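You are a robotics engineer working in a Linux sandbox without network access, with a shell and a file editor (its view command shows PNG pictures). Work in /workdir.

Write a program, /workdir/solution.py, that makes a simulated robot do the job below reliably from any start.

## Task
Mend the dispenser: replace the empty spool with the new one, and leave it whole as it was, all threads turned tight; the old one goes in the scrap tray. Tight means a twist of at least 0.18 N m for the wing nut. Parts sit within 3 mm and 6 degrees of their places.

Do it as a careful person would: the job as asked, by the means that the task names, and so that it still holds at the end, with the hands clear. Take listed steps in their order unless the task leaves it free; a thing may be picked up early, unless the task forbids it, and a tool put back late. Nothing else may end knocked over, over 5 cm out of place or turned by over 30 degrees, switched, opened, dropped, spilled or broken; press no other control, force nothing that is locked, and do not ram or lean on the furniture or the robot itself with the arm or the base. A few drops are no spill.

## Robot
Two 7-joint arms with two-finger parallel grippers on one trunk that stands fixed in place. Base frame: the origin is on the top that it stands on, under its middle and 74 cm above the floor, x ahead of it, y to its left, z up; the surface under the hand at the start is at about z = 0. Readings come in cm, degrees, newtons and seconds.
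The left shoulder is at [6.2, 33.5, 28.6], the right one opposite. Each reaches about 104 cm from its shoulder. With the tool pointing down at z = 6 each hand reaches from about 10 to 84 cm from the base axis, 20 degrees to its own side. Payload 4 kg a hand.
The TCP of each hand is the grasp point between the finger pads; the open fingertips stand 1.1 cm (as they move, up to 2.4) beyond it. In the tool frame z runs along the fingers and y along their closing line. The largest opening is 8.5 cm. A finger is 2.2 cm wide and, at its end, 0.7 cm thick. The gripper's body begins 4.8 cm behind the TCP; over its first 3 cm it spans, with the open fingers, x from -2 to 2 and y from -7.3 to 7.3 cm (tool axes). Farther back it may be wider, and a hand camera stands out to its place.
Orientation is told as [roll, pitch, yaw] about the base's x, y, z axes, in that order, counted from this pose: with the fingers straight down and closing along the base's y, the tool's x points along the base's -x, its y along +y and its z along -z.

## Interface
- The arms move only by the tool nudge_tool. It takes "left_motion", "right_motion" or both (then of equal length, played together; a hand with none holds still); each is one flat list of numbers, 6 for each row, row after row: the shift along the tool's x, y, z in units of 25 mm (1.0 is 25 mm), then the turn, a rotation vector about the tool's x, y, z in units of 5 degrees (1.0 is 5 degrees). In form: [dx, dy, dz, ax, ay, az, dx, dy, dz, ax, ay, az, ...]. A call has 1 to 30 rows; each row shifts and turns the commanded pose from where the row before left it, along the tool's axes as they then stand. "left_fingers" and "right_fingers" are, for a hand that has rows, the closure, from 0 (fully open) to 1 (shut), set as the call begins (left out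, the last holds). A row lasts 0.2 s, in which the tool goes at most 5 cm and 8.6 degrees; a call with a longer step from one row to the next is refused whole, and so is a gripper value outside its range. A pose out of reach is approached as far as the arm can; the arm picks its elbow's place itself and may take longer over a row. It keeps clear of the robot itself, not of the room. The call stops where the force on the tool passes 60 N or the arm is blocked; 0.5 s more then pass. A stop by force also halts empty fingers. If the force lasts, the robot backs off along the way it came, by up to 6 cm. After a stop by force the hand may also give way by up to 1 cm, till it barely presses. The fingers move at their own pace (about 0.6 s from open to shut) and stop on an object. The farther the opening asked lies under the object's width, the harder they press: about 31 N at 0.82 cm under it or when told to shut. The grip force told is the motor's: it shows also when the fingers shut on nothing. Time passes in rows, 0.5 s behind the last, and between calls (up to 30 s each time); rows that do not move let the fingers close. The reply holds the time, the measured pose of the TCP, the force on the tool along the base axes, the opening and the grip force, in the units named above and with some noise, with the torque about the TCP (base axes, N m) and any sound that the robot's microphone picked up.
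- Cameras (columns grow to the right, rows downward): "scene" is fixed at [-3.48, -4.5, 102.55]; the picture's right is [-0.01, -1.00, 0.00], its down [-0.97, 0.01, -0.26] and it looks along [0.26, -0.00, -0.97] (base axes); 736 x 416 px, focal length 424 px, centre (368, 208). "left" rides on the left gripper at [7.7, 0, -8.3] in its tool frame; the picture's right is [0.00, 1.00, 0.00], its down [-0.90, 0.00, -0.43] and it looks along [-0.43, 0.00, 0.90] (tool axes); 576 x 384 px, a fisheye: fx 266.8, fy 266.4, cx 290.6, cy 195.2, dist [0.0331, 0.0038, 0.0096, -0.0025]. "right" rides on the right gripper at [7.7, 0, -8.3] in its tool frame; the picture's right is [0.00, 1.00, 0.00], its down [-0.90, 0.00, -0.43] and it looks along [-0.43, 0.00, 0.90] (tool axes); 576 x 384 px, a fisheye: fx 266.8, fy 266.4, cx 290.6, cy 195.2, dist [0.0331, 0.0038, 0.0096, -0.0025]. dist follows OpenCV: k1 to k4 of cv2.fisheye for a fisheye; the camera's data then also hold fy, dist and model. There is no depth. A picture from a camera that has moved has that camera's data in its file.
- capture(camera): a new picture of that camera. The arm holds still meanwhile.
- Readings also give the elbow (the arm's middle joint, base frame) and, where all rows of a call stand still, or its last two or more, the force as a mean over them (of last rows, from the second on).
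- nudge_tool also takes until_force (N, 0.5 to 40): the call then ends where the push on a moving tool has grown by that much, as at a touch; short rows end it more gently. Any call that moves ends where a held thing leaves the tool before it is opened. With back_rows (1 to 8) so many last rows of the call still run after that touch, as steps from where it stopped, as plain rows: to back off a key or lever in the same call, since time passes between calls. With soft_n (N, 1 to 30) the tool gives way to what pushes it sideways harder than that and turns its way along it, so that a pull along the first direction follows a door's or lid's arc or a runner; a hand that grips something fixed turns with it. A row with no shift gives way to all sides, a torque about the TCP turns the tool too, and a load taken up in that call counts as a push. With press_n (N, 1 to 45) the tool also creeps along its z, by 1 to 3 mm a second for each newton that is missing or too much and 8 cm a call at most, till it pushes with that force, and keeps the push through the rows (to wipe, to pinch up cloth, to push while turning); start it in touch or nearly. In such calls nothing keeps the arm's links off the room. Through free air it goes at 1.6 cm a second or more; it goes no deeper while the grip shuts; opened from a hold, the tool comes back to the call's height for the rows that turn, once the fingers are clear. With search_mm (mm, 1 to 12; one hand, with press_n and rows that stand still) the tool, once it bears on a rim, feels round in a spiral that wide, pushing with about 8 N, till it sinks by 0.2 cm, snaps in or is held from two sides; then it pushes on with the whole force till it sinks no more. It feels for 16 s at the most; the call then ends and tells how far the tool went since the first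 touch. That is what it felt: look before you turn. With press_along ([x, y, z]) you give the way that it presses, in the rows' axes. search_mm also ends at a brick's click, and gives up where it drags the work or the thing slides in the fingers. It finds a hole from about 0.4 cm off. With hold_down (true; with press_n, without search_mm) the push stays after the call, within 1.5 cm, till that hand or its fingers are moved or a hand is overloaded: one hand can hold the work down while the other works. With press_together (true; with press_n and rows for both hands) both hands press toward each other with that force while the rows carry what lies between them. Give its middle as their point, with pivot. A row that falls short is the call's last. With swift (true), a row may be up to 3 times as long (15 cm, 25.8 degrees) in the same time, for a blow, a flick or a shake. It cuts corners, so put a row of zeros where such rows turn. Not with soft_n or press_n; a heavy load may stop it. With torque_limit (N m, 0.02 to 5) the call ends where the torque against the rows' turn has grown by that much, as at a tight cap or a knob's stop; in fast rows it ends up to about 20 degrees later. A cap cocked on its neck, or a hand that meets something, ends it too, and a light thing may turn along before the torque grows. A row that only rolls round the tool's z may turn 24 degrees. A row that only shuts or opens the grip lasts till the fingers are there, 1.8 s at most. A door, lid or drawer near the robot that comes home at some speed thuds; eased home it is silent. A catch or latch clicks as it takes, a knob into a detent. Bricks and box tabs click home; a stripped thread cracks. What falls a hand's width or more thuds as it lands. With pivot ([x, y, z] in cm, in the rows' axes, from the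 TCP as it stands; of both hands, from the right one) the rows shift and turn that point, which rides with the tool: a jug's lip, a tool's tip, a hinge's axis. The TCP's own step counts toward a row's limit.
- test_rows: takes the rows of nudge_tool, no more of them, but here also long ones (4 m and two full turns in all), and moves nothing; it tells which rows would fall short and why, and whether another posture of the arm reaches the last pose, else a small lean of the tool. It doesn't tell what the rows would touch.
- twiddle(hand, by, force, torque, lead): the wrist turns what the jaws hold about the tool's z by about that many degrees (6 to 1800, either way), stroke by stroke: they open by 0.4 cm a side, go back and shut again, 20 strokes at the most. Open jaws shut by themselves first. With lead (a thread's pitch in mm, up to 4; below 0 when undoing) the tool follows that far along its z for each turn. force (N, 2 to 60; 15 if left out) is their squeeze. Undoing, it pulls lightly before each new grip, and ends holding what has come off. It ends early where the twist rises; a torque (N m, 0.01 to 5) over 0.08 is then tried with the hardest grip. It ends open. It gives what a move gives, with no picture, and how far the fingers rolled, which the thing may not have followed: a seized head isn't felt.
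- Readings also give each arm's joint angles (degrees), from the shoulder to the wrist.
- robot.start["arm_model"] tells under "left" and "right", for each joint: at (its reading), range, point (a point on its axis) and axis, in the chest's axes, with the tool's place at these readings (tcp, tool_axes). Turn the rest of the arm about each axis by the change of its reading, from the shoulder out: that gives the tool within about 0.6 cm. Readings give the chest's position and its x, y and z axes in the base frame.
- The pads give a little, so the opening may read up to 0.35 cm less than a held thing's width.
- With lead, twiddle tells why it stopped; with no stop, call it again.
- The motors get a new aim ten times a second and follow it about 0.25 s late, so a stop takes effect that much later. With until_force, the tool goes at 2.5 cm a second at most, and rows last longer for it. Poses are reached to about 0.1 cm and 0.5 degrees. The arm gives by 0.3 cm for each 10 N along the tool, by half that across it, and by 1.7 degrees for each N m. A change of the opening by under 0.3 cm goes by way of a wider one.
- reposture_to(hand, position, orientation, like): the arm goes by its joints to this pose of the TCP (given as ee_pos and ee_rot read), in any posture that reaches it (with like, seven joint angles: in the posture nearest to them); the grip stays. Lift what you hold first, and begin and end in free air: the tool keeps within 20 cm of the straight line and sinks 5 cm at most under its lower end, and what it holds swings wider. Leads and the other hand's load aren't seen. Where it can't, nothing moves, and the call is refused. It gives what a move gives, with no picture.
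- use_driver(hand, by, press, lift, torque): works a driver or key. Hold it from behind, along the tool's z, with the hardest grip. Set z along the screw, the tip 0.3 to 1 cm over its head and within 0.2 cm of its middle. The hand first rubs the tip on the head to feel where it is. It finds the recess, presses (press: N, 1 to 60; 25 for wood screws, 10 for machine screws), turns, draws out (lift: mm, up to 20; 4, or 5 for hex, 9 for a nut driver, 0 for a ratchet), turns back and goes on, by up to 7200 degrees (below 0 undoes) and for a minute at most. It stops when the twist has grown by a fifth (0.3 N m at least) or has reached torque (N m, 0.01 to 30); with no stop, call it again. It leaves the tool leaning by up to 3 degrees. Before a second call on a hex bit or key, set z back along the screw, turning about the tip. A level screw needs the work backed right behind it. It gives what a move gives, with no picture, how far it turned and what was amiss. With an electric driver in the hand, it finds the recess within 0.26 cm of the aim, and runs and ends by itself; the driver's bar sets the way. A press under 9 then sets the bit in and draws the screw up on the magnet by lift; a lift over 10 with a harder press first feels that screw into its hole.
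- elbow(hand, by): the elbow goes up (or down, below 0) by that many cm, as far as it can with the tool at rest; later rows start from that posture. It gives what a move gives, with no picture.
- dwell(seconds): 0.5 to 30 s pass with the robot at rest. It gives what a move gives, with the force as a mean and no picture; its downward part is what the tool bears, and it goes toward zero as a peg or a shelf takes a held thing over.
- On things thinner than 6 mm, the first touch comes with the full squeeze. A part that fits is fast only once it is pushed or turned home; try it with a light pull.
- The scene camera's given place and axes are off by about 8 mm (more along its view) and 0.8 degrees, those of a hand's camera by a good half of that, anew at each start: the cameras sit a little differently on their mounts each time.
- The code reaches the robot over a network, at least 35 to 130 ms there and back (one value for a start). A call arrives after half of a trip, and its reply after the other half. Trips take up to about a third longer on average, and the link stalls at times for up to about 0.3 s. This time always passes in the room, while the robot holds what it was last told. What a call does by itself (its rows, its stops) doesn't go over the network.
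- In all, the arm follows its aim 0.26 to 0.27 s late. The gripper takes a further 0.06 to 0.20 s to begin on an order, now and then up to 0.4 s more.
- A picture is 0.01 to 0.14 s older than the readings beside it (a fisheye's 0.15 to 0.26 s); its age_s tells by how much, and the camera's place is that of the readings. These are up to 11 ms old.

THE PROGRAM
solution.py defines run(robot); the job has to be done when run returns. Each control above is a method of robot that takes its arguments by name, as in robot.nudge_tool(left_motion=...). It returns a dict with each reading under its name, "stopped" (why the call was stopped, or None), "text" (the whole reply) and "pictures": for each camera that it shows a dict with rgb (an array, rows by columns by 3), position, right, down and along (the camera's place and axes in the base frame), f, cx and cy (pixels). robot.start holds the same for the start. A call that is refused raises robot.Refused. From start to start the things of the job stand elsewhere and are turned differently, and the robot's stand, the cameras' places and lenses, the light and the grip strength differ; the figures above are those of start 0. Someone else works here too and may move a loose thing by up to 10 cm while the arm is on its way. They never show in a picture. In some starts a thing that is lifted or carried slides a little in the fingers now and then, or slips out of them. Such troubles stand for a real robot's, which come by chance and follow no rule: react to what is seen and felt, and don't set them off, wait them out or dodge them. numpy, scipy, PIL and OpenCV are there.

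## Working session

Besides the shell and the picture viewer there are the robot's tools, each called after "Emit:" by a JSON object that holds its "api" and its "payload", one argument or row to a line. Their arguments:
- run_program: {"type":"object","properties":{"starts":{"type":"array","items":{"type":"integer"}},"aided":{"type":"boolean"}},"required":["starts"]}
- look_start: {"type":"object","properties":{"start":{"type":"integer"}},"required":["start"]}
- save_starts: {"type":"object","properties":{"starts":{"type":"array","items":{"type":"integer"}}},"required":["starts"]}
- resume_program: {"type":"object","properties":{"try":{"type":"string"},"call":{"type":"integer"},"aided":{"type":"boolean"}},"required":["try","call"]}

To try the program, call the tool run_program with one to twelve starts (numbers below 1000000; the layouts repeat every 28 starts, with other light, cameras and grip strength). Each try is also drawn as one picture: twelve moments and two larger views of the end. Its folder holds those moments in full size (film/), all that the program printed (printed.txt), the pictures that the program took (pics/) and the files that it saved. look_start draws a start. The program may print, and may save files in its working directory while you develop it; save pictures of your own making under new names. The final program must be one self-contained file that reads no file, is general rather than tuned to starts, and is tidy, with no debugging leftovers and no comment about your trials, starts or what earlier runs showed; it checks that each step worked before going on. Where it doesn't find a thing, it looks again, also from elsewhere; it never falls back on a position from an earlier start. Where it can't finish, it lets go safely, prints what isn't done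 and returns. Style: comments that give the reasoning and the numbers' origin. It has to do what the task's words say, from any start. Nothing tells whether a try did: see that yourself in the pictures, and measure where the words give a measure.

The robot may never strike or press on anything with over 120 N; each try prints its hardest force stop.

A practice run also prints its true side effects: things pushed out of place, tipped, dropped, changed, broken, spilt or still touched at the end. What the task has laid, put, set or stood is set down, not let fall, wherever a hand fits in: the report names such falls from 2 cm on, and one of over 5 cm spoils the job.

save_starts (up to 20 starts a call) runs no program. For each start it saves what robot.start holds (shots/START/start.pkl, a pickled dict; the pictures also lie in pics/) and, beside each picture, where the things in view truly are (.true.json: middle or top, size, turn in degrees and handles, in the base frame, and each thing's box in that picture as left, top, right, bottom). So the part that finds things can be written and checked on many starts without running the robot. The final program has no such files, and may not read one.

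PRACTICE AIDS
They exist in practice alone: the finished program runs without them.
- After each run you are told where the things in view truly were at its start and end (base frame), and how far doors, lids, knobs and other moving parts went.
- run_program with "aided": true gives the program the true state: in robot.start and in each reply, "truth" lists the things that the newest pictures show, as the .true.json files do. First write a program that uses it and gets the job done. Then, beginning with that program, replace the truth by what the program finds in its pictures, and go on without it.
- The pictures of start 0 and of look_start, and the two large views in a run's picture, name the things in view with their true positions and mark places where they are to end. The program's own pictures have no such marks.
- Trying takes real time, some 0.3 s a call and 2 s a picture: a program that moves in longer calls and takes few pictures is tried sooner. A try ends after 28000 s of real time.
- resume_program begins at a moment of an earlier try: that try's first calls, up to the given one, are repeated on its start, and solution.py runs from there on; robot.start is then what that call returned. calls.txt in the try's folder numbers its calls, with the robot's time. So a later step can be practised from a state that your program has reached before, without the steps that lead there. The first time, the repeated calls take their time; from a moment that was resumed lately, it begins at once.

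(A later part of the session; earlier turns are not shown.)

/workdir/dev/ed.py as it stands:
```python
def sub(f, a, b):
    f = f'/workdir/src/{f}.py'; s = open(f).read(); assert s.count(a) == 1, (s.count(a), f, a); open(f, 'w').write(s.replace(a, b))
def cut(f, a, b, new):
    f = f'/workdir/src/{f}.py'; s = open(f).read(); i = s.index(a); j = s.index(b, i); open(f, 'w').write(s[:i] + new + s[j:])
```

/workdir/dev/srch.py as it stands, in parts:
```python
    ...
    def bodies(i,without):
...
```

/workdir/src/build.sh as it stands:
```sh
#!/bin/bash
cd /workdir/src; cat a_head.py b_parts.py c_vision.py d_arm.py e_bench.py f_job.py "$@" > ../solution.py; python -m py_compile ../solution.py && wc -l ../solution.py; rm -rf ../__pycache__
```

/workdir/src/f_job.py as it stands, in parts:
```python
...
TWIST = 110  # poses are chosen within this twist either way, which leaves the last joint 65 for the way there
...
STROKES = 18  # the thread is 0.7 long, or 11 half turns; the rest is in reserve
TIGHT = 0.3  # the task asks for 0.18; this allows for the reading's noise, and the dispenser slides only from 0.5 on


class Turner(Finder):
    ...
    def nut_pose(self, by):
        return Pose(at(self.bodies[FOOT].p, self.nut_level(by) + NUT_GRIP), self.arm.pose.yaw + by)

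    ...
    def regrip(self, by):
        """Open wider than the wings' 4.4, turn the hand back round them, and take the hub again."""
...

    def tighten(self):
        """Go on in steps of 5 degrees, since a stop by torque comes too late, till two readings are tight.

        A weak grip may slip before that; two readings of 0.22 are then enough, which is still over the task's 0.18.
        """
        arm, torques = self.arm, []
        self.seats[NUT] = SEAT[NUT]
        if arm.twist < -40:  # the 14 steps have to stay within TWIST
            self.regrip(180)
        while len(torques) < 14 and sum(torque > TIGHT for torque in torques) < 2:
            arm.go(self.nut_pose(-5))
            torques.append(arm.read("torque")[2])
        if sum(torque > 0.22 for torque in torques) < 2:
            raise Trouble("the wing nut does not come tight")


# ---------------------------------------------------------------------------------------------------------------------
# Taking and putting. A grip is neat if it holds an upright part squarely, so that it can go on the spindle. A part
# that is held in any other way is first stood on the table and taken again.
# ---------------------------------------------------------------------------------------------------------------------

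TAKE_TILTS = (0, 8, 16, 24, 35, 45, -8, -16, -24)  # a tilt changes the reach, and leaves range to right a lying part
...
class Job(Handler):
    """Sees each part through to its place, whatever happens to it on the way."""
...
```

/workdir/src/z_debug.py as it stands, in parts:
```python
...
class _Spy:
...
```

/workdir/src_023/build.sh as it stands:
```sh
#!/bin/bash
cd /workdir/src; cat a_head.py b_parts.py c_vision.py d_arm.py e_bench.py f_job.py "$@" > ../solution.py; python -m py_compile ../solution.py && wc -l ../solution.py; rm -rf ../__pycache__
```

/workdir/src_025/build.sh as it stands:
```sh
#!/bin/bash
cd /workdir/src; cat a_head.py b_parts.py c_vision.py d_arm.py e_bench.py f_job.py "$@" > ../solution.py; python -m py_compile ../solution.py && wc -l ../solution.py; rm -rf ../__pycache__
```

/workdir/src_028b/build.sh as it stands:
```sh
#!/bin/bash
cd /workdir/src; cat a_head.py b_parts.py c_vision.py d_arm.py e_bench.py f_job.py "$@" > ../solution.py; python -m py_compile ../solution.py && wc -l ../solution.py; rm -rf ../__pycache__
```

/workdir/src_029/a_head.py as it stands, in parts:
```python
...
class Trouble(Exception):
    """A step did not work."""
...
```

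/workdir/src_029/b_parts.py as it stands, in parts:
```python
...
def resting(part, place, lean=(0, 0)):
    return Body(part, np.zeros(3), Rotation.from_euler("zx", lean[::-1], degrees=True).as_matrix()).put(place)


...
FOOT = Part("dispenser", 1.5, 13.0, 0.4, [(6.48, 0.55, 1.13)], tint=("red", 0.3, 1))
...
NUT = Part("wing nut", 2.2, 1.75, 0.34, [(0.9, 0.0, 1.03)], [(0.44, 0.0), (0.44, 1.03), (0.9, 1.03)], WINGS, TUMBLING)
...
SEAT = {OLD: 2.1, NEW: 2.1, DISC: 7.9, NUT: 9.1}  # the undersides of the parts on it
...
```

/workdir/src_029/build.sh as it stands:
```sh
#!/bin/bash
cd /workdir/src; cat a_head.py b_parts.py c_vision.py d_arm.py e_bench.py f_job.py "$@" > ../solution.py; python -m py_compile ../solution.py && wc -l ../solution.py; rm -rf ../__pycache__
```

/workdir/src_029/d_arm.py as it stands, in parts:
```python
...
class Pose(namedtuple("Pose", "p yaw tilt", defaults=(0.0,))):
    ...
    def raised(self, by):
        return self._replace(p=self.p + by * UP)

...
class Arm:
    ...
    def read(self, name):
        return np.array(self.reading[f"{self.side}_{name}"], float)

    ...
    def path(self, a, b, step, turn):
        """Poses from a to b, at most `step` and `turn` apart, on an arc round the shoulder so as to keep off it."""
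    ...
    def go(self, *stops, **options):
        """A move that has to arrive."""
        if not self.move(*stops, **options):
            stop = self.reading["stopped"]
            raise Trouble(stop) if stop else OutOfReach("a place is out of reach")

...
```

```bash
cd /workdir && sed -n 404,423p runs/032_start49/log.txt | cut -c1-260 | sed 's/ q [-0-9 ]* el [-0-9 ]*/ /'; echo; f=runs/032_start45/log.txt; n=$(grep -n '> tighten' $f | cut -d: -f1); sed -n "$((n-1)),$((n+14))p" $f | cut -c1-260 | sed 's/ q [-0-9 ]* el [-0-9 ]*/ /'; grep -n -i 'thread\|turn\|tight' runs/032_start49/printed.txt | head -3; ls runs/032_start49
```

```text
  653 r n22 {'torqu': 0.14} p 26.02 -43.68 11.96 r -0.5 -0.3 105.7 F 0.3 0.4 -0.4 Tz -0.05 gap 1.74 N(26.0 -43.6 10.2 y113 t0) stopped in row 18 : the torque grew by the amount asked
  > tighten
   654 r n3 {'right': 0.34} p 26.05 -43.68 11.96 r 0.2 -0.5 106.2 F 0.7 0.2 0.7 Tz -0.02 gap 5.65 
   658 r n16  p 25.94 -43.53 11.76 r 0.2 0.1 -73.7 F -0.6 0.5 0.3 Tz -0.02 gap 5.65 
   659 r n2  p 26.00 -43.71 11.76 r 0.2 0.1 -73.9 F -0.5 0.2 -0.1 Tz 0.01 gap 5.65 
   661 r n3 {'right': 1.0} p 26.02 -43.70 11.76 r 0.2 0.1 -73.9 F 1.4 0.0 0.6 Tz 0.12 gap 1.76 
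   662 r n1  p 26.01 -43.71 11.76 r 0.3 0.2 -78.4 F 1.5 1.8 0.3 Tz 0.26 gap 1.76 N(26.0 -43.6 10.2 y108 t0)
   664 r n1  p 26.00 -43.69 11.77 r 0.1 0.0 -83.7 F 1.2 0.9 -4.2 Tz 0.02 gap 1.82 
   664 r n1  p 26.00 -43.74 11.78 r 0.0 0.2 -88.6 F -1.7 1.6 -3.4 Tz 0.12 gap 1.82 N(26.0 -43.6 10.2 y107 t0)
   665 r n1  p 26.00 -43.82 11.79 r -0.2 0.3 -93.6 F -3.3 1.9 0.1 Tz 0.09 gap 1.82 
   666 r n1  p 25.98 -43.83 11.80 r -0.1 0.1 -99.1 F -2.4 -1.7 -1.8 Tz 0.12 gap 1.74 
   667 r n1  p 25.99 -43.80 11.80 r -0.4 0.0 -103.2 F -2.7 -0.9 -0.7 Tz 0.27 gap 1.79 D(26.0 -43.6 8.5 y-93 t0) N(26.0 -43.6 10.2 y106 t0)
   668 r n1  p 26.02 -43.82 11.80 r -0.3 0.2 -108.3 F -1.3 2.4 -5.3 Tz 0.19 gap 1.79 F(26.1 -43.6 4.9 y-92 t0) S(26.1 -43.6 5.0 y55 t0) D(26.1 -43.6 8.5 y-93 t0) N(26.1 -43.6 10.2 y101 t0)
   669 r n1  p 26.03 -43.81 11.81 r -0.3 0.1 -113.3 F -1.9 -1.5 -3.9 Tz 0.41 gap 1.79 F(26.1 -43.7 4.9 y-93 t0) S(26.1 -43.7 5.0 y54 t0) D(26.1 -43.6 8.5 y-95 t0) N(26.1 -43.7 10.2 y97 t0)
   669 r n1  p 26.09 -43.78 11.80 r -0.4 0.0 -118.2 F -1.3 0.3 -4.1 Tz 0.27 gap 1.79 F(26.1 -43.6 4.9 y-97 t0) S(26.2 -43.6 5.0 y51 t0) D(26.1 -43.6 8.5 y-98 t0) N(26.1 -43.6 10.2 y92 t0)
   670 r n1  p 26.07 -43.75 11.81 r -0.2 0.0 -123.4 F 0.3 -0.5 -7.1 Tz 0.27 gap 1.79 F(26.1 -43.6 4.9 y-99 t0) S(26.1 -43.6 5.0 y48 t0) D(26.1 -43.6 8.5 y-101 t0) N(26.1 -43.6 10.2 y88 t0)
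   671 r n1  p 26.04 -43.74 11.82 r -0.1 -0.1 -128.4 F -1.4 1.9 -4.3 Tz 0.24 gap 1.79 F(26.1 -43.6 4.9 y-103 t0) S(26.1 -43.7 5.0 y45 t0) D(26.1 -43.6 8.5 y-104 t0) N(26.1 -43.6 10.2 y83 t0)
   672 r n1  p 26.08 -43.72 11.82 r -0.3 -0.3 -132.9 F -2.3 -1.0 -1.5 Tz 0.37 gap 1.79 F(26.1 -43.6 4.9 y-105 t0) S(26.1 -43.6 5.0 y42 t0) D(26.1 -43.6 8.5 y-106 t0) N(26.1 -43.6 10.2 y79 t0)
   674 r n3 {'right': 0.51} p 26.09 -43.70 11.82 r -0.3 0.2 -133.9 F 1.2 0.1 -0.1 Tz 0.0 gap 4.19 D(26.1 -43.6 8.5 y-107 t0) N(26.1 -43.6 10.2 y78 t0)
   676 r n7 {'until': 8} p 26.03 -43.65 15.11 r -0.2 0.2 -134.0 F 0.6 -0.2 -0.5 Tz 0.02 gap 4.19 

  653 r n22 {'torqu': 0.14} p 23.43 -5.02 11.89 r 0.3 0.3 -175.6 F -1.0 -1.2 0.5 Tz -0.06 gap 1.74 N(23.5 -5.0 10.2 y4 t0) stopped in row 18 : the torque grew by the amount asked
  > tighten
   654 r n3 {'right': 0.34} p 23.43 -5.01 11.89 r 0.3 0.3 -175.1 F -0.1 -0.3 -0.5 Tz 0.01 gap 5.66 N(23.5 -5.0 10.2 y5 t0)
   658 r n16  p 23.52 -4.96 11.96 r 0.2 0.0 4.8 F 0.0 0.2 -0.4 Tz 0.0 gap 5.66 
   660 r n3 {'right': 1.0} p 23.52 -5.01 11.97 r 0.0 0.1 4.7 F 1.1 -2.2 -0.7 Tz -0.03 gap 1.74 
   661 r n1  p 23.52 -5.01 11.97 r 0.0 0.0 0.0 F 1.7 -2.1 0.0 Tz 0.15 gap 1.74 N(23.5 -5.0 10.2 y0 t0)
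   662 r n1  p 23.50 -5.01 11.96 r 0.0 -0.1 -4.8 F 2.5 -2.1 0.6 Tz 0.22 gap 1.74 N(23.5 -5.0 10.2 y-4 t0)
   663 r n1  p 23.49 -5.00 11.96 r -0.1 -0.1 -9.9 F 1.1 -1.1 0.2 Tz 0.3 gap 1.74 N(23.5 -5.0 10.2 y-8 t0)
   664 r n1  p 23.48 -5.00 11.96 r -0.1 -0.1 -14.6 F 0.9 0.9 -0.1 Tz 0.29 gap 1.75 N(23.5 -5.0 10.2 y-10 t0)
   664 r n1  p 23.44 -5.02 11.94 r 0.2 -0.1 -19.8 F 0.4 0.9 0.1 Tz 0.33 gap 1.75 N(23.5 -5.0 10.2 y-12 t0)
   665 r n1  p 23.41 -5.00 11.94 r 0.2 0.0 -24.8 F -0.7 1.4 1.1 Tz 0.2 gap 1.78 
   666 r n1  p 23.48 -5.03 11.94 r 0.2 0.2 -29.8 F -0.9 2.3 0.8 Tz 0.19 gap 1.78 
   667 r n1  p 23.52 -5.03 11.95 r 0.1 0.2 -35.1 F -0.5 0.1 2.4 Tz 0.19 gap 1.78 
   668 r n1  p 23.53 -5.04 11.95 r 0.1 0.2 -40.3 F 2.6 0.7 -0.2 Tz 0.03 gap 1.74 
   669 r n1  p 23.53 -5.03 11.95 r 0.1 0.1 -44.5 F 1.7 0.0 -0.5 Tz 0.37 gap 1.74 N(23.5 -5.0 10.2 y-14 t0)
   670 r n3 {'right': 0.51} p 23.53 -5.03 11.95 r 0.1 0.1 -45.1 F -0.1 -0.4 -0.2 Tz 0.02 gap 4.26 
bench.png
calls.txt
film
film.png
log.txt
pics
printed.txt
shots.pkl
solution.py
```

```bash
cd /workdir && python - <<'EOF'
import sys; sys.path.insert(0,'dev')
from ed import sub
s=open('src/f_job.py').read()
a=s.index('    def tighten(self):'); b=s.index('\n\n# ----',a)
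s=s[:a]+'''    def tighten(self):
        """Go on in steps of 5 degrees, since a stop by torque comes too late, and read the torque after each.

        The task asks for 0.18 and a reading is good to 0.04, so two readings over 0.22 are proof. For a margin the
        hand goes on to two over 0.3, or four over 0.25 in case the whole dispenser has begun to turn. Against that,
        it also bears down by 0.15 cm, which is 5 N.
        """
        arm, torques = self.arm, []

        def over(limit):
            return sum(torque > limit for torque in torques)

        self.seats[NUT] = SEAT[NUT]
        if arm.twist < -40:  # the 14 steps have to stay within TWIST
            self.regrip(180)
        while len(torques) < 14 and over(0.3) < 2 and over(0.25) < 4:
            arm.go(self.nut_pose(-5).raised(-0.15))
            torques.append(arm.read("torque")[2])
        if over(0.22) < 2:
            raise Trouble("the wing nut does not come tight")
'''+s[b:]
open('src/f_job.py','w').write(s)
sub('f_job',"TIGHT = 0.3  # the task asks for 0.18; this allows for the reading's noise, and the dispenser slides only from 0.5 on\n","")
EOF
cat src/z_exp.py; for s in 49 48 45; do grep -n 'torque_limit' runs/032_start$s/calls.txt | tail -1 | cut -c1-100; done; tail -22 runs/032_start49/calls.txt | head -4 | cut -c1-200;  grep 'check_dispenser\|recheck v[0-9]* <dispenser' runs/032_start49/log.txt | tail -2 | cut -c1-250
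```

```text
_CUT = 400
def run(robot):
    robot = _Spy(robot)
    job = Job(robot); arm = job.arm
    def st(tag): print(tag, arm.pose, 'twist', round(arm.twist), arm.read('joint angles'), arm.read('elbow'))
    st('start')
    def test(pose):
        over = pose._replace(p=at(pose.p, max(pose.p[2], arm.pose.p[2], 25)))
        poses = [arm.pose._replace(p=at(arm.pose.p, over.p[2]))]
        poses += arm.path(poses[0], over, 12, 30) + [pose]
        print('  T', pose.p, round(pose.yaw), len(poses), robot.test_rows(right_motion=arm.rows(poses))['text'][:420].replace('\n', ' '))
    goal = np.array([24.74, 2.77, 8.1]) if START == 4 else np.array([22.7, -70.8, 6])
    for tw in (-60, 0, 60): test(Pose(goal, arm.yaw_for(goal, tw)))
    arm.move(arm.pose.raised(20)); st('raised')
    arm.move(arm.pose._replace(tilt=0)); st('level')
    for tw in (0,): test(Pose(goal, arm.yaw_for(goal, tw)))
    r = robot.elbow(hand='right', by=30); arm.reading = r; arm.resync(); st('elbow'); print(r['text'][:200].replace('\n', ' '))
    for tw in (0,): test(Pose(goal, arm.yaw_for(goal, tw)))
    p = at(arm.p, 30)
    try:
        r = robot.reposture_to(hand='right', position=list(map(float, p)), orientation=[0, 0, float(wrap(arm.yaw_for(p, 0)))], like=[arm.bearing(p), 10, 0, 90, 0, 80, 0])
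        arm.reading = r; arm.resync(); st('repost'); print(r['text'][:300].replace('\n', ' '))
    except robot.Refused as e: print('refused', e)
    for tw in (-60, 0, 60): test(Pose(goal, arm.yaw_for(goal, tw)))
277 653.1 s nudge_tool
278 654.3 s nudge_tool
279 658.2 s nudge_tool
280 659.2 s nudge_tool
    < recheck v33 <dispenser 26.03 -43.69 0.75 h0 l0 err 0.03 0.01 tz 4.9 ty -91.0 tt 0> = <dispenser 26.04 -43.69 0.75 h1 l0 err 0.04 0.01 tz 4.9 ty -91.0 tt 0>
   < check_dispenser v33 = True [0.1s]
```

```bash
cd /workdir && cat > src/z_exp.py <<'EOF'

def run(robot):
    robot = _Spy(robot)
    job = Job(robot); arm = job.arm
    job.bodies[FOOT] = resting(FOOT, np.array([26.03, -43.69, 0]))
    job.tighten()
    _LOG.flush(); print(_re.sub(r' q [-0-9 ]* el [-0-9 ]*', ' ', open('log.txt').read()))
EOF
src/build.sh z_debug.py z_exp.py
```

```text
1574 ../solution.py
```

Emit:
{"api": "resume_program", "payload": {
  "try": "032_start49",
  "call": 277,
  "aided": true
}}

```text
start 49: the program crashed; ended at 637 s after 14 calls; force stops 0; side effects: stand foot is still touched; picture: runs/033_start49/film.png
truly, at the start (base frame, cm): dispenser foot middle [26.0, -43.7, 4.9], turned -91.0 degrees; spool middle [24.9, -63.0, 2.9], turned 27.0 degrees; brake disc middle [26.0, -43.7, 8.5], turned -91.0 degrees; wing nut middle [26.0, -43.7, 10.2], turned -91.0 degrees; empty spool middle [26.0, -43.7, 5.0], turned -91.0 degrees; scrap tray top [28.5, -23.0, 0.4], turned -90.0 degrees; two-hole stopper middle [34.5, 1.5, 0.7], turned -55.0 degrees; leaflet middle [56.3, -31.5, 13.3], turned -93.0 degrees; strap buckle middle [28.0, -5.5, 0.7], turned -30.0 degrees; scrap tray middle [28.5, -23.0, 1.3], turned -90.0 degrees; case lid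 middle [41.5, 18.0, 2.5], turned -88.0 degrees; ball stopper middle [21.5, 1.0, 1.1], turned -90.0 degrees; stock carton middle [60.5, 20.0, 5.0], turned -93.0 degrees; sample case middle [25.5, 18.0, 1.1], turned -90.0 degrees
truly, at the end (base frame, cm): dispenser foot middle [26.0, -43.7, 4.9], turned -90.0 degrees; spool middle [26.0, -43.7, 5.0], turned 56.0 degrees; brake disc middle [26.0, -43.7, 8.5], turned -91.0 degrees; wing nut middle [37.4, -48.6, 1.1], turned -169.0 degrees; empty spool middle [28.6, -23.2, 3.3], turned -40.0 degrees; scrap tray top [28.5, -23.0, 0.4], turned -90.0 degrees; scrap tray middle [28.5, -23.0, 1.3], turned -90.0 degrees; leaflet middle [56.3, -31.5, 13.3], turned -93.0 degrees; case lid middle [41.5, 18.0, 2.5], turned -88.0 degrees; sample case middle [25.5, 18.0, 1.1], turned -90.0 degrees; two-hole stopper middle [34.5, 1.5, 0.7], turned -55.0 degrees; strap buckle middle [28.0, -5.5, 0.7], turned -30.0 degrees; stock carton middle [60.5, 20.0, 5.0], turned -93.0 degrees; ball stopper middle [21.5, 1.0, 1.1], turned -90.0 degrees; wheel stopper middle [21.5, 34.5, 0.7], turned 60.0 degrees
Traceback (most recent call last):
  File "solution.py", line 1573, in run
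    job.tighten()
    ~~~~~~~~~~~^^
  File "solution.py", line 1514, in g
    try: r = f(self, *a, **k)
             ~^^^^^^^^^^^^^^^
  File "solution.py", line 1143, in tighten
    raise Trouble("the wing nut does not come tight")
<run_path>.Trouble: the wing nut does not come tight
```

```bash
cd /workdir && python - <<'EOF'
import sys; sys.path.insert(0,'dev')
from ed import sub
sub('f_job','''            raise Trouble("the wing nut does not come tight")
''','''            raise Trouble("the wing nut does not come tight")
        print(f"The wing nut holds at least {sorted(torques)[-2]:.2f} N m.")
''')
sub('f_job','print(f"Trying again, as {trouble}.")','print(f"Trying again with the {part.name}: {trouble}.")')
sub('f_job','''        except (Trouble, robot.Refused) as trouble:
            print(f"Stopped, as {trouble}. Not done:",''','''        except Exception as trouble:  # whatever it is, the hand still has to let go safely
            print(f"Stopped: {trouble}. Not done:",''')
EOF
src/build.sh; awk 'length>120{print FILENAME": "FNR": "length}' solution.py; grep -n -i 'truth\|open(\|pickle\|debug\|INJECT\|trial\|earlier\|start[ s]' solution.py | cut -c1-140; rm -rf src_034; cp -r src src_034; cp solution.py sol_034.py
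```

```text
1478 ../solution.py
1387:        """Start the nut with half a turn under a light press, and let go only once the thread holds it.
```

Emit:
{"api": "run_program", "payload": {
  "starts": [280,281,282,283,284,285,286,287,288,289,290,291]
}}

```text
start 280: the program ran to its end; ended at 569 s after 248 calls; force stops 0; side effects: none; picture: runs/034_start280/film.png
truly, at the start (base frame, cm): dispenser foot middle [26.6, -6.3, 4.9], turned -65.0 degrees; spool middle [12.0, -19.1, 2.9], turned -33.0 degrees; brake disc middle [26.6, -6.3, 8.5], turned -65.0 degrees; wing nut middle [26.6, -6.3, 10.2], turned -65.0 degrees; empty spool middle [26.6, -6.3, 5.0], turned -65.0 degrees; scrap tray top [28.5, 17.0, 0.4], turned -90.0 degrees; leaflet middle [51.1, -11.2, 13.3], turned -79.0 degrees; scrap tray middle [28.5, 17.0, 1.3], turned -90.0 degrees
truly, at the end (base frame, cm): dispenser foot middle [26.6, -6.2, 4.9], turned -65.0 degrees; spool middle [26.5, -6.3, 5.0], turned -49.0 degrees; brake disc middle [26.5, -6.2, 8.5], turned -54.0 degrees; wing nut middle [26.6, -6.2, 10.2], turned -16.0 degrees; empty spool middle [28.2, 17.2, 3.3], turned -50.0 degrees; scrap tray top [28.5, 17.0, 0.4], turned -90.0 degrees; leaflet middle [51.1, -11.2, 13.3], turned -79.0 degrees; case lid middle [41.5, 58.0, 2.5], turned -88.0 degrees; scrap tray middle [28.5, 17.0, 1.3], turned -90.0 degrees; sample case middle [25.5, 58.0, 1.1], turned -90.0 degrees; two-hole stopper middle [34.5, 41.5, 0.7], turned -55.0 degrees; ball stopper middle [21.5, 41.0, 1.1], turned -90.0 degrees; strap buckle middle [28.0, 34.5, 0.7], turned -30.0 degrees; stock carton middle [60.5, 60.0, 5.0], turned -93.0 degrees; wheel stopper middle [21.5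, 74.5, 0.7], turned 60.0 degrees
The wing nut holds at least 0.34 N m.
The dispenser is mended.

start 281: the program ran to its end; ended at 554 s after 256 calls; force stops 0; side effects: none; picture: runs/034_start281/film.png
truly, at the start (base frame, cm): dispenser foot middle [27.3, -52.7, 4.9], turned -127.0 degrees; spool middle [7.9, -66.4, 2.9], turned 134.0 degrees; brake disc middle [27.3, -52.7, 8.5], turned -127.0 degrees; wing nut middle [27.3, -52.7, 10.2], turned -127.0 degrees; empty spool middle [27.3, -52.7, 5.0], turned -127.0 degrees; scrap tray top [23.5, -28.0, 0.4], turned -90.0 degrees; stock carton middle [55.5, 15.0, 5.0], turned -93.0 degrees; case lid middle [36.5, 13.0, 2.5], turned -88.0 degrees; two-hole stopper middle [29.5, -3.5, 0.7], turned -55.0 degrees; strap buckle middle [23.0, -10.5, 0.7], turned -30.0 degrees
truly, at the end (base frame, cm): dispenser foot middle [27.3, -52.7, 4.9], turned -127.0 degrees; spool middle [27.3, -52.8, 5.0], turned 177.0 degrees; brake disc middle [27.2, -52.7, 8.5], turned -126.0 degrees; wing nut middle [27.3, -52.7, 10.2], turned -111.0 degrees; empty spool middle [23.5, -28.3, 3.3], turned -69.0 degrees; scrap tray top [23.5, -28.0, 0.4], turned -90.0 degrees; leaflet middle [48.6, -44.8, 13.3], turned -89.0 degrees; case lid middle [36.5, 13.0, 2.5], turned -88.0 degrees; scrap tray middle [23.5, -28.0, 1.3], turned -90.0 degrees; sample case middle [20.5, 13.0, 1.1], turned -90.0 degrees; two-hole stopper middle [29.5, -3.5, 0.7], turned -55.0 degrees; stock carton middle [55.5, 15.0, 5.0], turned -93.0 degrees; ball stopper middle [16.5, -4.0, 1.1], turned -90.0 degrees; strap buckle middle [23.0, -10.5, 0.7], turned -30.0 degrees; wheel stopper middle [16.5, 29.5, 0.7], turned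 60.0 degrees
The wing nut holds at least 0.31 N m.
The dispenser is mended.

start 282: the program ran to its end; ended at 602 s after 270 calls; force stops 0; side effects: none; picture: runs/034_start282/film.png
truly, at the start (base frame, cm): dispenser foot middle [27.1, 3.1, 4.9], turned -141.0 degrees; spool middle [41.8, -21.9, 2.9], turned -97.0 degrees; brake disc middle [27.1, 3.1, 8.5], turned -141.0 degrees; wing nut middle [27.1, 3.1, 10.2], turned -141.0 degrees; empty spool middle [27.1, 3.1, 5.0], turned -141.0 degrees; scrap tray top [33.5, 22.0, 0.4], turned -90.0 degrees; scrap tray middle [33.5, 22.0, 1.3], turned -90.0 degrees; leaflet middle [59.4, 7.5, 13.3], turned -98.0 degrees; strap buckle middle [33.0, 39.5, 0.7], turned -30.0 degrees; two-hole stopper middle [39.5, 46.5, 0.7], turned -55.0 degrees; ball stopper middle [26.5, 46.0, 1.1], turned -90.0 degrees
truly, at the end (base frame, cm): dispenser foot middle [27.1, 3.1, 4.9], turned -141.0 degrees; spool middle [27.1, 3.1, 5.0], turned -25.0 degrees; brake disc middle [27.1, 3.0, 8.5], turned -158.0 degrees; wing nut middle [27.1, 3.1, 10.2], turned -8.0 degrees; empty spool middle [33.7, 22.2, 3.3], turned -156.0 degrees; scrap tray top [33.5, 22.0, 0.4], turned -90.0 degrees; scrap tray middle [33.5, 22.0, 1.3], turned -90.0 degrees; sample case middle [30.5, 63.0, 1.1], turned -90.0 degrees; leaflet middle [59.4, 7.5, 13.3], turned -98.0 degrees; ball stopper middle [26.5, 46.0, 1.1], turned -90.0 degrees; case lid middle [46.5, 63.0, 2.5], turned -88.0 degrees; two-hole stopper middle [39.5, 46.5, 0.7], turned -55.0 degrees; wheel stopper middle [26.5, 79.5, 0.7], turned 60.0 degrees; strap buckle middle [33.0, 39.5, 0.7], turned -30.0 degrees
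The wing nut holds at least 0.32 N m.
The dispenser is mended.

start 283: the program ran to its end; ended at 550 s after 254 calls; force stops 0; side effects: none; picture: runs/034_start283/film.png
truly, at the start (base frame, cm): dispenser foot middle [22.9, -13.2, 4.9], turned -53.0 degrees; spool middle [40.0, -13.8, 2.9], turned -118.0 degrees; brake disc middle [22.9, -13.2, 8.5], turned -53.0 degrees; wing nut middle [22.9, -13.2, 10.2], turned -53.0 degrees; empty spool middle [22.9, -13.2, 5.0], turned -53.0 degrees; scrap tray top [33.5, 12.0, 0.4], turned -90.0 degrees; leaflet middle [56.2, -5.8, 13.3], turned -91.0 degrees; scrap tray middle [33.5, 12.0, 1.3], turned -90.0 degrees
truly, at the end (base frame, cm): dispenser foot middle [22.9, -13.2, 4.9], turned -53.0 degrees; spool middle [22.9, -13.2, 5.0], turned -95.0 degrees; brake disc middle [22.9, -13.2, 8.5], turned -57.0 degrees; wing nut middle [22.9, -13.2, 10.2], turned -26.0 degrees; empty spool middle [33.7, 12.2, 3.3], turned -50.0 degrees; scrap tray top [33.5, 12.0, 0.4], turned -90.0 degrees; case lid middle [46.5, 53.0, 2.5], turned -88.0 degrees; sample case middle [30.5, 53.0, 1.1], turned -90.0 degrees; two-hole stopper middle [39.5, 36.5, 0.7], turned -55.0 degrees; leaflet middle [56.2, -5.8, 13.3], turned -91.0 degrees; scrap tray middle [33.5, 12.0, 1.3], turned -90.0 degrees; ball stopper middle [26.5, 36.0, 1.1], turned -90.0 degrees; strap buckle middle [33.0, 29.5, 0.7], turned -30.0 degrees; stock carton middle [65.5, 55.0, 5.0], turned -93.0 degrees
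The wing nut holds at least 0.38 N m.
The dispenser is mended.

start 284: the program ran to its end; ended at 580 s after 260 calls; force stops 0; side effects: none; picture: runs/034_start284/film.png
truly, at the start (base frame, cm): dispenser foot middle [24.8, 2.8, 4.9], turned -123.0 degrees; spool middle [29.7, -13.2, 2.9], turned 98.0 degrees; brake disc middle [24.8, 2.8, 8.5], turned -123.0 degrees; wing nut middle [24.8, 2.8, 10.2], turned -123.0 degrees; empty spool middle [24.8, 2.8, 5.0], turned -123.0 degrees; scrap tray top [33.5, 22.0, 0.4], turned -90.0 degrees; leaflet middle [60.9, 0.1, 13.3], turned -86.0 degrees; scrap tray middle [33.5, 22.0, 1.3], turned -90.0 degrees; strap buckle middle [33.0, 39.5, 0.7], turned -30.0 degrees; two-hole stopper middle [39.5, 46.5, 0.7], turned -55.0 degrees; ball stopper middle [26.5, 46.0, 1.1], turned -90.0 degrees
truly, at the end (base frame, cm): dispenser foot middle [24.6, 2.6, 4.9], turned -123.0 degrees; spool middle [24.6, 2.7, 5.0], turned 161.0 degrees; brake disc middle [24.5, 2.6, 8.5], turned -121.0 degrees; wing nut middle [24.6, 2.6, 10.2], turned -5.0 degrees; empty spool middle [33.0, 22.1, 3.3], turned -160.0 degrees; scrap tray top [33.5, 22.0, 0.4], turned -90.0 degrees; scrap tray middle [33.5, 22.0, 1.3], turned -90.0 degrees; sample case middle [30.5, 63.0, 1.1], turned -90.0 degrees; ball stopper middle [26.5, 46.0, 1.1], turned -90.0 degrees; case lid middle [46.5, 63.0, 2.5], turned -88.0 degrees; two-hole stopper middle [39.5, 46.5, 0.7], turned -55.0 degrees; leaflet middle [60.9, 0.1, 13.3], turned -86.0 degrees; wheel stopper middle [26.5, 79.5, 0.7], turned 60.0 degrees; strap buckle middle [33.0, 39.5, 0.7], turned -30.0 degrees
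The wing nut holds at least 0.34 N m.
The dispenser is mended.

start 285: the program ran to its end; ended at 562 s after 263 calls; force stops 0; side effects: none; picture: runs/034_start285/film.png
truly, at the start (base frame, cm): dispenser foot middle [23.3, -58.6, 4.9], turned -139.0 degrees; spool middle [18.3, -75.7, 2.9], turned 116.0 degrees; brake disc middle [23.3, -58.6, 8.5], turned -139.0 degrees; wing nut middle [23.3, -58.6, 10.2], turned -139.0 degrees; empty spool middle [23.3, -58.6, 5.0], turned -139.0 degrees; scrap tray top [23.5, -33.0, 0.4], turned -90.0 degrees; stock carton middle [55.5, 10.0, 5.0], turned -93.0 degrees; case lid middle [36.5, 8.0, 2.5], turned -88.0 degrees; two-hole stopper middle [29.5, -8.5, 0.7], turned -55.0 degrees; leaflet middle [46.6, -48.6, 13.3], turned -87.0 degrees; strap buckle middle [23.0, -15.5, 0.7], turned -30.0 degrees
truly, at the end (base frame, cm): dispenser foot middle [23.3, -58.6, 4.9], turned -139.0 degrees; spool middle [23.3, -58.6, 5.0], turned 133.0 degrees; brake disc middle [23.3, -58.6, 8.5], turned -136.0 degrees; wing nut middle [23.3, -58.6, 10.2], turned -124.0 degrees; empty spool middle [23.8, -32.9, 3.3], turned -82.0 degrees; scrap tray top [23.5, -33.0, 0.4], turned -90.0 degrees; leaflet middle [46.6, -48.6, 13.3], turned -87.0 degrees; case lid middle [36.5, 8.0, 2.5], turned -88.0 degrees; sample case middle [20.5, 8.0, 1.1], turned -90.0 degrees; scrap tray middle [23.5, -33.0, 1.3], turned -90.0 degrees; two-hole stopper middle [29.5, -8.5, 0.7], turned -55.0 degrees; ball stopper middle [16.5, -9.0, 1.1], turned -90.0 degrees; strap buckle middle [23.0, -15.5, 0.7], turned -30.0 degrees; wheel stopper middle [16.5, 24.5, 0.7], turned 60.0 degrees; stock carton middle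 [55.5, 10.0, 5.0], turned -93.0 degrees
The wing nut holds at least 0.32 N m.
The dispenser is mended.

start 286: the program ran to its end; ended at 559 s after 250 calls; force stops 0; side effects: none; picture: runs/034_start286/film.png
truly, at the start (base frame, cm): dispenser foot middle [21.9, -52.1, 4.9], turned -61.0 degrees; spool middle [26.3, -80.2, 2.9], turned 171.0 degrees; brake disc middle [21.9, -52.1, 8.5], turned -61.0 degrees; wing nut middle [21.9, -52.1, 10.2], turned -61.0 degrees; empty spool middle [21.9, -52.1, 5.0], turned -61.0 degrees; scrap tray top [28.5, -33.0, 0.4], turned -90.0 degrees; leaflet middle [53.8, -57.7, 13.3], turned -95.0 degrees; case lid middle [41.5, 8.0, 2.5], turned -88.0 degrees; stock carton middle [60.5, 10.0, 5.0], turned -93.0 degrees; two-hole stopper middle [34.5, -8.5, 0.7], turned -55.0 degrees; strap buckle middle [28.0, -15.5, 0.7], turned -30.0 degrees; sample case middle [25.5, 8.0, 1.1], turned -90.0 degrees
truly, at the end (base frame, cm): dispenser foot middle [21.9, -52.1, 4.9], turned -61.0 degrees; spool middle [22.0, -52.1, 5.0], turned -142.0 degrees; brake disc middle [21.9, -52.1, 8.5], turned -60.0 degrees; wing nut middle [21.9, -52.1, 10.2], turned 59.0 degrees; empty spool middle [28.7, -32.8, 3.3], turned -40.0 degrees; scrap tray top [28.5, -33.0, 0.4], turned -90.0 degrees; scrap tray middle [28.5, -33.0, 1.3], turned -90.0 degrees; sample case middle [25.5, 8.0, 1.1], turned -90.0 degrees; case lid middle [41.5, 8.0, 2.5], turned -88.0 degrees; leaflet middle [53.8, -57.7, 13.3], turned -95.0 degrees; ball stopper middle [21.5, -9.0, 1.1], turned -90.0 degrees; two-hole stopper middle [34.5, -8.5, 0.7], turned -55.0 degrees; wheel stopper middle [21.5, 24.5, 0.7], turned 60.0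 degrees; strap buckle middle [28.0, -15.5, 0.7], turned -30.0 degrees
The wing nut holds at least 0.43 N m.
The dispenser is mended.

start 287: the program ran to its end; ended at 669 s after 286 calls; force stops 0; side effects: none; picture: runs/034_start287/film.png
truly, at the start (base frame, cm): dispenser foot middle [24.1, -10.2, 4.9], turned -92.0 degrees; spool middle [38.6, -21.6, 2.9], turned 123.0 degrees; brake disc middle [24.1, -10.2, 8.5], turned -92.0 degrees; wing nut middle [24.1, -10.2, 10.2], turned -92.0 degrees; empty spool middle [24.1, -10.2, 5.0], turned -92.0 degrees; scrap tray top [33.5, 12.0, 0.4], turned -90.0 degrees; leaflet middle [58.0, -15.6, 13.3], turned -93.0 degrees; scrap tray middle [33.5, 12.0, 1.3], turned -90.0 degrees
truly, at the end (base frame, cm): dispenser foot middle [24.0, -10.1, 4.9], turned -92.0 degrees; spool middle [24.0, -10.1, 5.0], turned 145.0 degrees; brake disc middle [24.1, -10.1, 8.5], turned -96.0 degrees; wing nut middle [24.0, -10.1, 10.2], turned -12.0 degrees; empty spool middle [33.6, 12.1, 3.3], turned -84.0 degrees; scrap tray top [33.5, 12.0, 0.4], turned -90.0 degrees; case lid middle [46.5, 53.0, 2.5], turned -88.0 degrees; sample case middle [30.5, 53.0, 1.1], turned -90.0 degrees; scrap tray middle [33.5, 12.0, 1.3], turned -90.0 degrees; two-hole stopper middle [39.5, 36.5, 0.7], turned -55.0 degrees; leaflet middle [58.0, -15.6, 13.3], turned -93.0 degrees; ball stopper middle [26.5, 36.0, 1.1], turned -90.0 degrees; strap buckle middle [33.0, 29.5, 0.7], turned -30.0 degrees; wheel stopper middle [26.5, 69.5, 0.7], turned 60.0 degrees; stock carton middle [65.5, 55.0, 5.0], turned -93.0 degrees
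Trying again with the wing nut: stopped in row 16 (right hand): the held thing left the tool; the commanded pose is now the measured one.
The wing nut holds at least 0.31 N m.
The dispenser is mended.

start 288: the program ran to its end; ended at 591 s after 275 calls; force stops 0; side effects: none; picture: runs/034_start288/film.png
truly, at the start (base frame, cm): dispenser foot middle [29.3, -52.0, 4.9], turned -75.0 degrees; spool middle [13.3, -63.6, 2.9], turned -112.0 degrees; brake disc middle [29.3, -52.0, 8.5], turned -75.0 degrees; wing nut middle [29.3, -52.0, 10.2], turned -75.0 degrees; empty spool middle [29.3, -52.0, 5.0], turned -75.0 degrees; scrap tray top [23.5, -33.0, 0.4], turned -90.0 degrees; leaflet middle [51.2, -59.3, 13.3], turned -91.0 degrees; stock carton middle [55.5, 10.0, 5.0], turned -93.0 degrees; case lid middle [36.5, 8.0, 2.5], turned -88.0 degrees; two-hole stopper middle [29.5, -8.5, 0.7], turned -55.0 degrees; strap buckle middle [23.0, -15.5, 0.7], turned -30.0 degrees
truly, at the end (base frame, cm): dispenser foot middle [29.3, -52.0, 4.9], turned -75.0 degrees; spool middle [29.3, -52.0, 5.0], turned -66.0 degrees; brake disc middle [29.3, -52.0, 8.5], turned -75.0 degrees; wing nut middle [29.3, -52.0, 10.2], turned 73.0 degrees; empty spool middle [23.6, -32.6, 3.3], turned -44.0 degrees; scrap tray top [23.5, -33.0, 0.4], turned -90.0 degrees; leaflet middle [51.2, -59.3, 13.3], turned -91.0 degrees; scrap tray middle [23.5, -33.0, 1.3], turned -90.0 degrees; case lid middle [36.5, 8.0, 2.5], turned -88.0 degrees; sample case middle [20.5, 8.0, 1.1], turned -90.0 degrees; two-hole stopper middle [29.5, -8.5, 0.7], turned -55.0 degrees; ball stopper middle [16.5, -9.0, 1.1], turned -90.0 degrees; strap buckle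 middle [23.0, -15.5, 0.7], turned -30.0 degrees; wheel stopper middle [16.5, 24.5, 0.7], turned 60.0 degrees; stock carton middle [55.5, 10.0, 5.0], turned -93.0 degrees
The wing nut holds at least 0.34 N m.
The dispenser is mended.

start 289: the program ran to its end; ended at 676 s after 303 calls; force stops 0; side effects: none; picture: runs/034_start289/film.png
truly, at the start (base frame, cm): dispenser foot middle [20.8, -6.0, 4.9], turned -155.0 degrees; spool middle [39.0, -11.5, 2.9], turned 1.0 degrees; brake disc middle [20.8, -6.0, 8.5], turned -155.0 degrees; wing nut middle [20.8, -6.0, 10.2], turned -155.0 degrees; empty spool middle [20.8, -6.0, 5.0], turned -155.0 degrees; scrap tray top [33.5, 12.0, 0.4], turned -90.0 degrees; leaflet middle [58.2, -20.6, 13.3], turned -84.0 degrees; scrap tray middle [33.5, 12.0, 1.3], turned -90.0 degrees; strap buckle middle [33.0, 29.5, 0.7], turned -30.0 degrees
truly, at the end (base frame, cm): dispenser foot middle [20.8, -6.1, 4.9], turned -155.0 degrees; spool middle [20.9, -6.0, 5.0], turned 39.0 degrees; brake disc middle [20.9, -6.1, 8.5], turned -173.0 degrees; wing nut middle [20.8, -6.1, 10.2], turned -6.0 degrees; empty spool middle [33.7, 12.0, 3.3], turned -167.0 degrees; scrap tray top [33.5, 12.0, 0.4], turned -90.0 degrees; scrap tray middle [33.5, 12.0, 1.3], turned -90.0 degrees; case lid middle [46.5, 53.0, 2.5], turned -88.0 degrees; sample case middle [30.5, 53.0, 1.1], turned -90.0 degrees; two-hole stopper middle [39.5, 36.5, 0.7], turned -55.0 degrees; ball stopper middle [26.5, 36.0, 1.1], turned -90.0 degrees; strap buckle middle [33.0, 29.5, 0.7], turned -30.0 degrees; wheel stopper middle [26.5, 69.5, 0.7], turned 60.0 degrees; stock carton middle [65.5, 55.0, 5.0], turned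 -93.0 degrees
Trying again with the brake disc: the brake disc slipped out.
The wing nut holds at least 0.34 N m.
The dispenser is mended.

start 290: the program ran to its end; ended at 556 s after 254 calls; force stops 0; side effects: none; picture: runs/034_start290/film.png
truly, at the start (base frame, cm): dispenser foot middle [34.6, -44.4, 4.9], turned -78.0 degrees; spool middle [24.1, -60.6, 2.9], turned 101.0 degrees; brake disc middle [34.6, -44.4, 8.5], turned -78.0 degrees; wing nut middle [34.6, -44.4, 10.2], turned -78.0 degrees; empty spool middle [34.6, -44.4, 5.0], turned -78.0 degrees; scrap tray top [28.5, -28.0, 0.4], turned -90.0 degrees; leaflet middle [56.0, -52.5, 13.3], turned -90.0 degrees; two-hole stopper middle [34.5, -3.5, 0.7], turned -55.0 degrees; case lid middle [41.5, 13.0, 2.5], turned -88.0 degrees; stock carton middle [60.5, 15.0, 5.0], turned -93.0 degrees; strap buckle middle [28.0, -10.5, 0.7], turned -30.0 degrees; scrap tray middle [28.5, -28.0, 1.3], turned -90.0 degrees; ball stopper middle [21.5, -4.0, 1.1], turned -90.0 degrees
truly, at the end (base frame, cm): dispenser foot middle [34.6, -44.4, 4.9], turned -78.0 degrees; spool middle [34.6, -44.4, 5.0], turned 135.0 degrees; brake disc middle [34.6, -44.4, 8.5], turned -78.0 degrees; wing nut middle [34.6, -44.4, 10.2], turned -89.0 degrees; empty spool middle [28.5, -28.0, 3.3], turned -43.0 degrees; scrap tray top [28.5, -28.0, 0.4], turned -90.0 degrees; leaflet middle [56.0, -52.5, 13.3], turned -90.0 degrees; scrap tray middle [28.5, -28.0, 1.3], turned -90.0 degrees; case lid middle [41.5, 13.0, 2.5], turned -88.0 degrees; sample case middle [25.5, 13.0, 1.1], turned -90.0 degrees; stock carton middle [60.5, 15.0, 5.0], turned -93.0 degrees; two-hole stopper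 middle [34.5, -3.5, 0.7], turned -55.0 degrees; wheel stopper middle [21.5, 29.5, 0.7], turned 60.0 degrees; ball stopper middle [21.5, -4.0, 1.1], turned -90.0 degrees
The wing nut holds at least 0.34 N m.
The dispenser is mended.

start 291: the program ran to its end; ended at 598 s after 278 calls; force stops 0; side effects: none; picture: runs/034_start291/film.png
truly, at the start (base frame, cm): dispenser foot middle [19.3, -11.4, 4.9], turned -136.0 degrees; spool middle [36.3, -16.3, 2.9], turned 76.0 degrees; brake disc middle [19.3, -11.4, 8.5], turned -136.0 degrees; wing nut middle [19.3, -11.4, 10.2], turned -136.0 degrees; empty spool middle [19.3, -11.4, 5.0], turned -136.0 degrees; scrap tray top [33.5, 12.0, 0.4], turned -90.0 degrees; leaflet middle [56.7, -19.2, 13.3], turned -87.0 degrees; scrap tray middle [33.5, 12.0, 1.3], turned -90.0 degrees
truly, at the end (base frame, cm): dispenser foot middle [19.2, -11.4, 4.9], turned -136.0 degrees; spool middle [19.3, -11.3, 5.0], turned 157.0 degrees; brake disc middle [19.3, -11.4, 8.5], turned -135.0 degrees; wing nut middle [19.2, -11.4, 10.2], turned -4.0 degrees; empty spool middle [33.7, 12.2, 3.3], turned -166.0 degrees; scrap tray top [33.5, 12.0, 0.4], turned -90.0 degrees; case lid middle [46.5, 53.0, 2.5], turned -88.0 degrees; sample case middle [30.5, 53.0, 1.1], turned -90.0 degrees; two-hole stopper middle [39.5, 36.5, 0.7], turned -55.0 degrees; scrap tray middle [33.5, 12.0, 1.3], turned -90.0 degrees; ball stopper middle [26.5, 36.0, 1.1], turned -90.0 degrees; strap buckle middle [33.0, 29.5, 0.7], turned -30.0 degrees; leaflet middle [56.7, -19.2, 13.3], turned -87.0 degrees; stock carton middle [65.5, 55.0, 5.0], turned -93.0 degrees
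The wing nut holds at least 0.31 N m.
The dispenser is mended.
```

View /workdir/runs/034_start289/film.png

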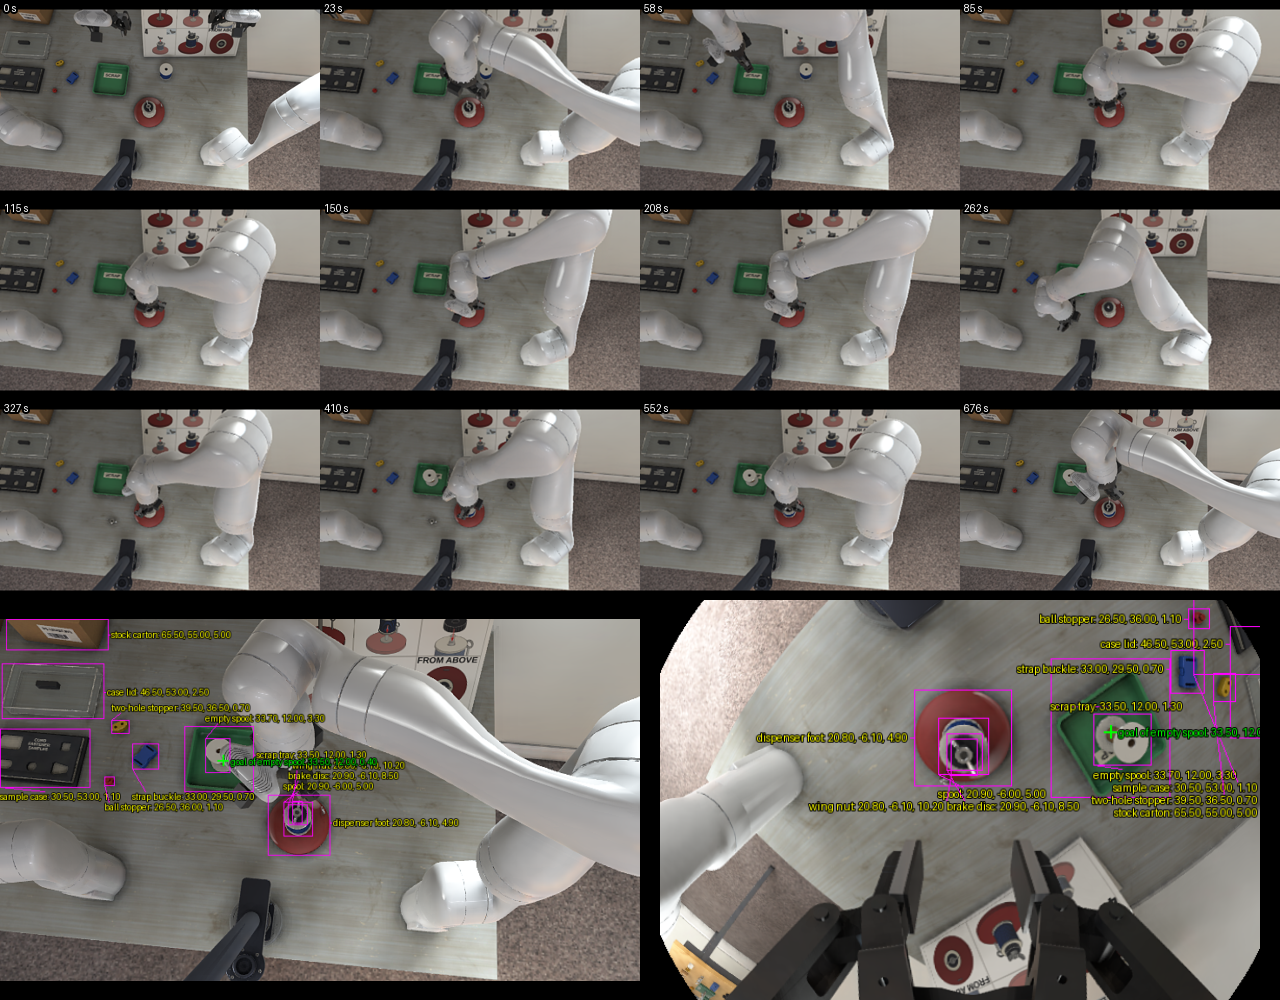

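```bash
cd /workdir && cmp solution.py sol_034.py && echo same
```

```text
same
```

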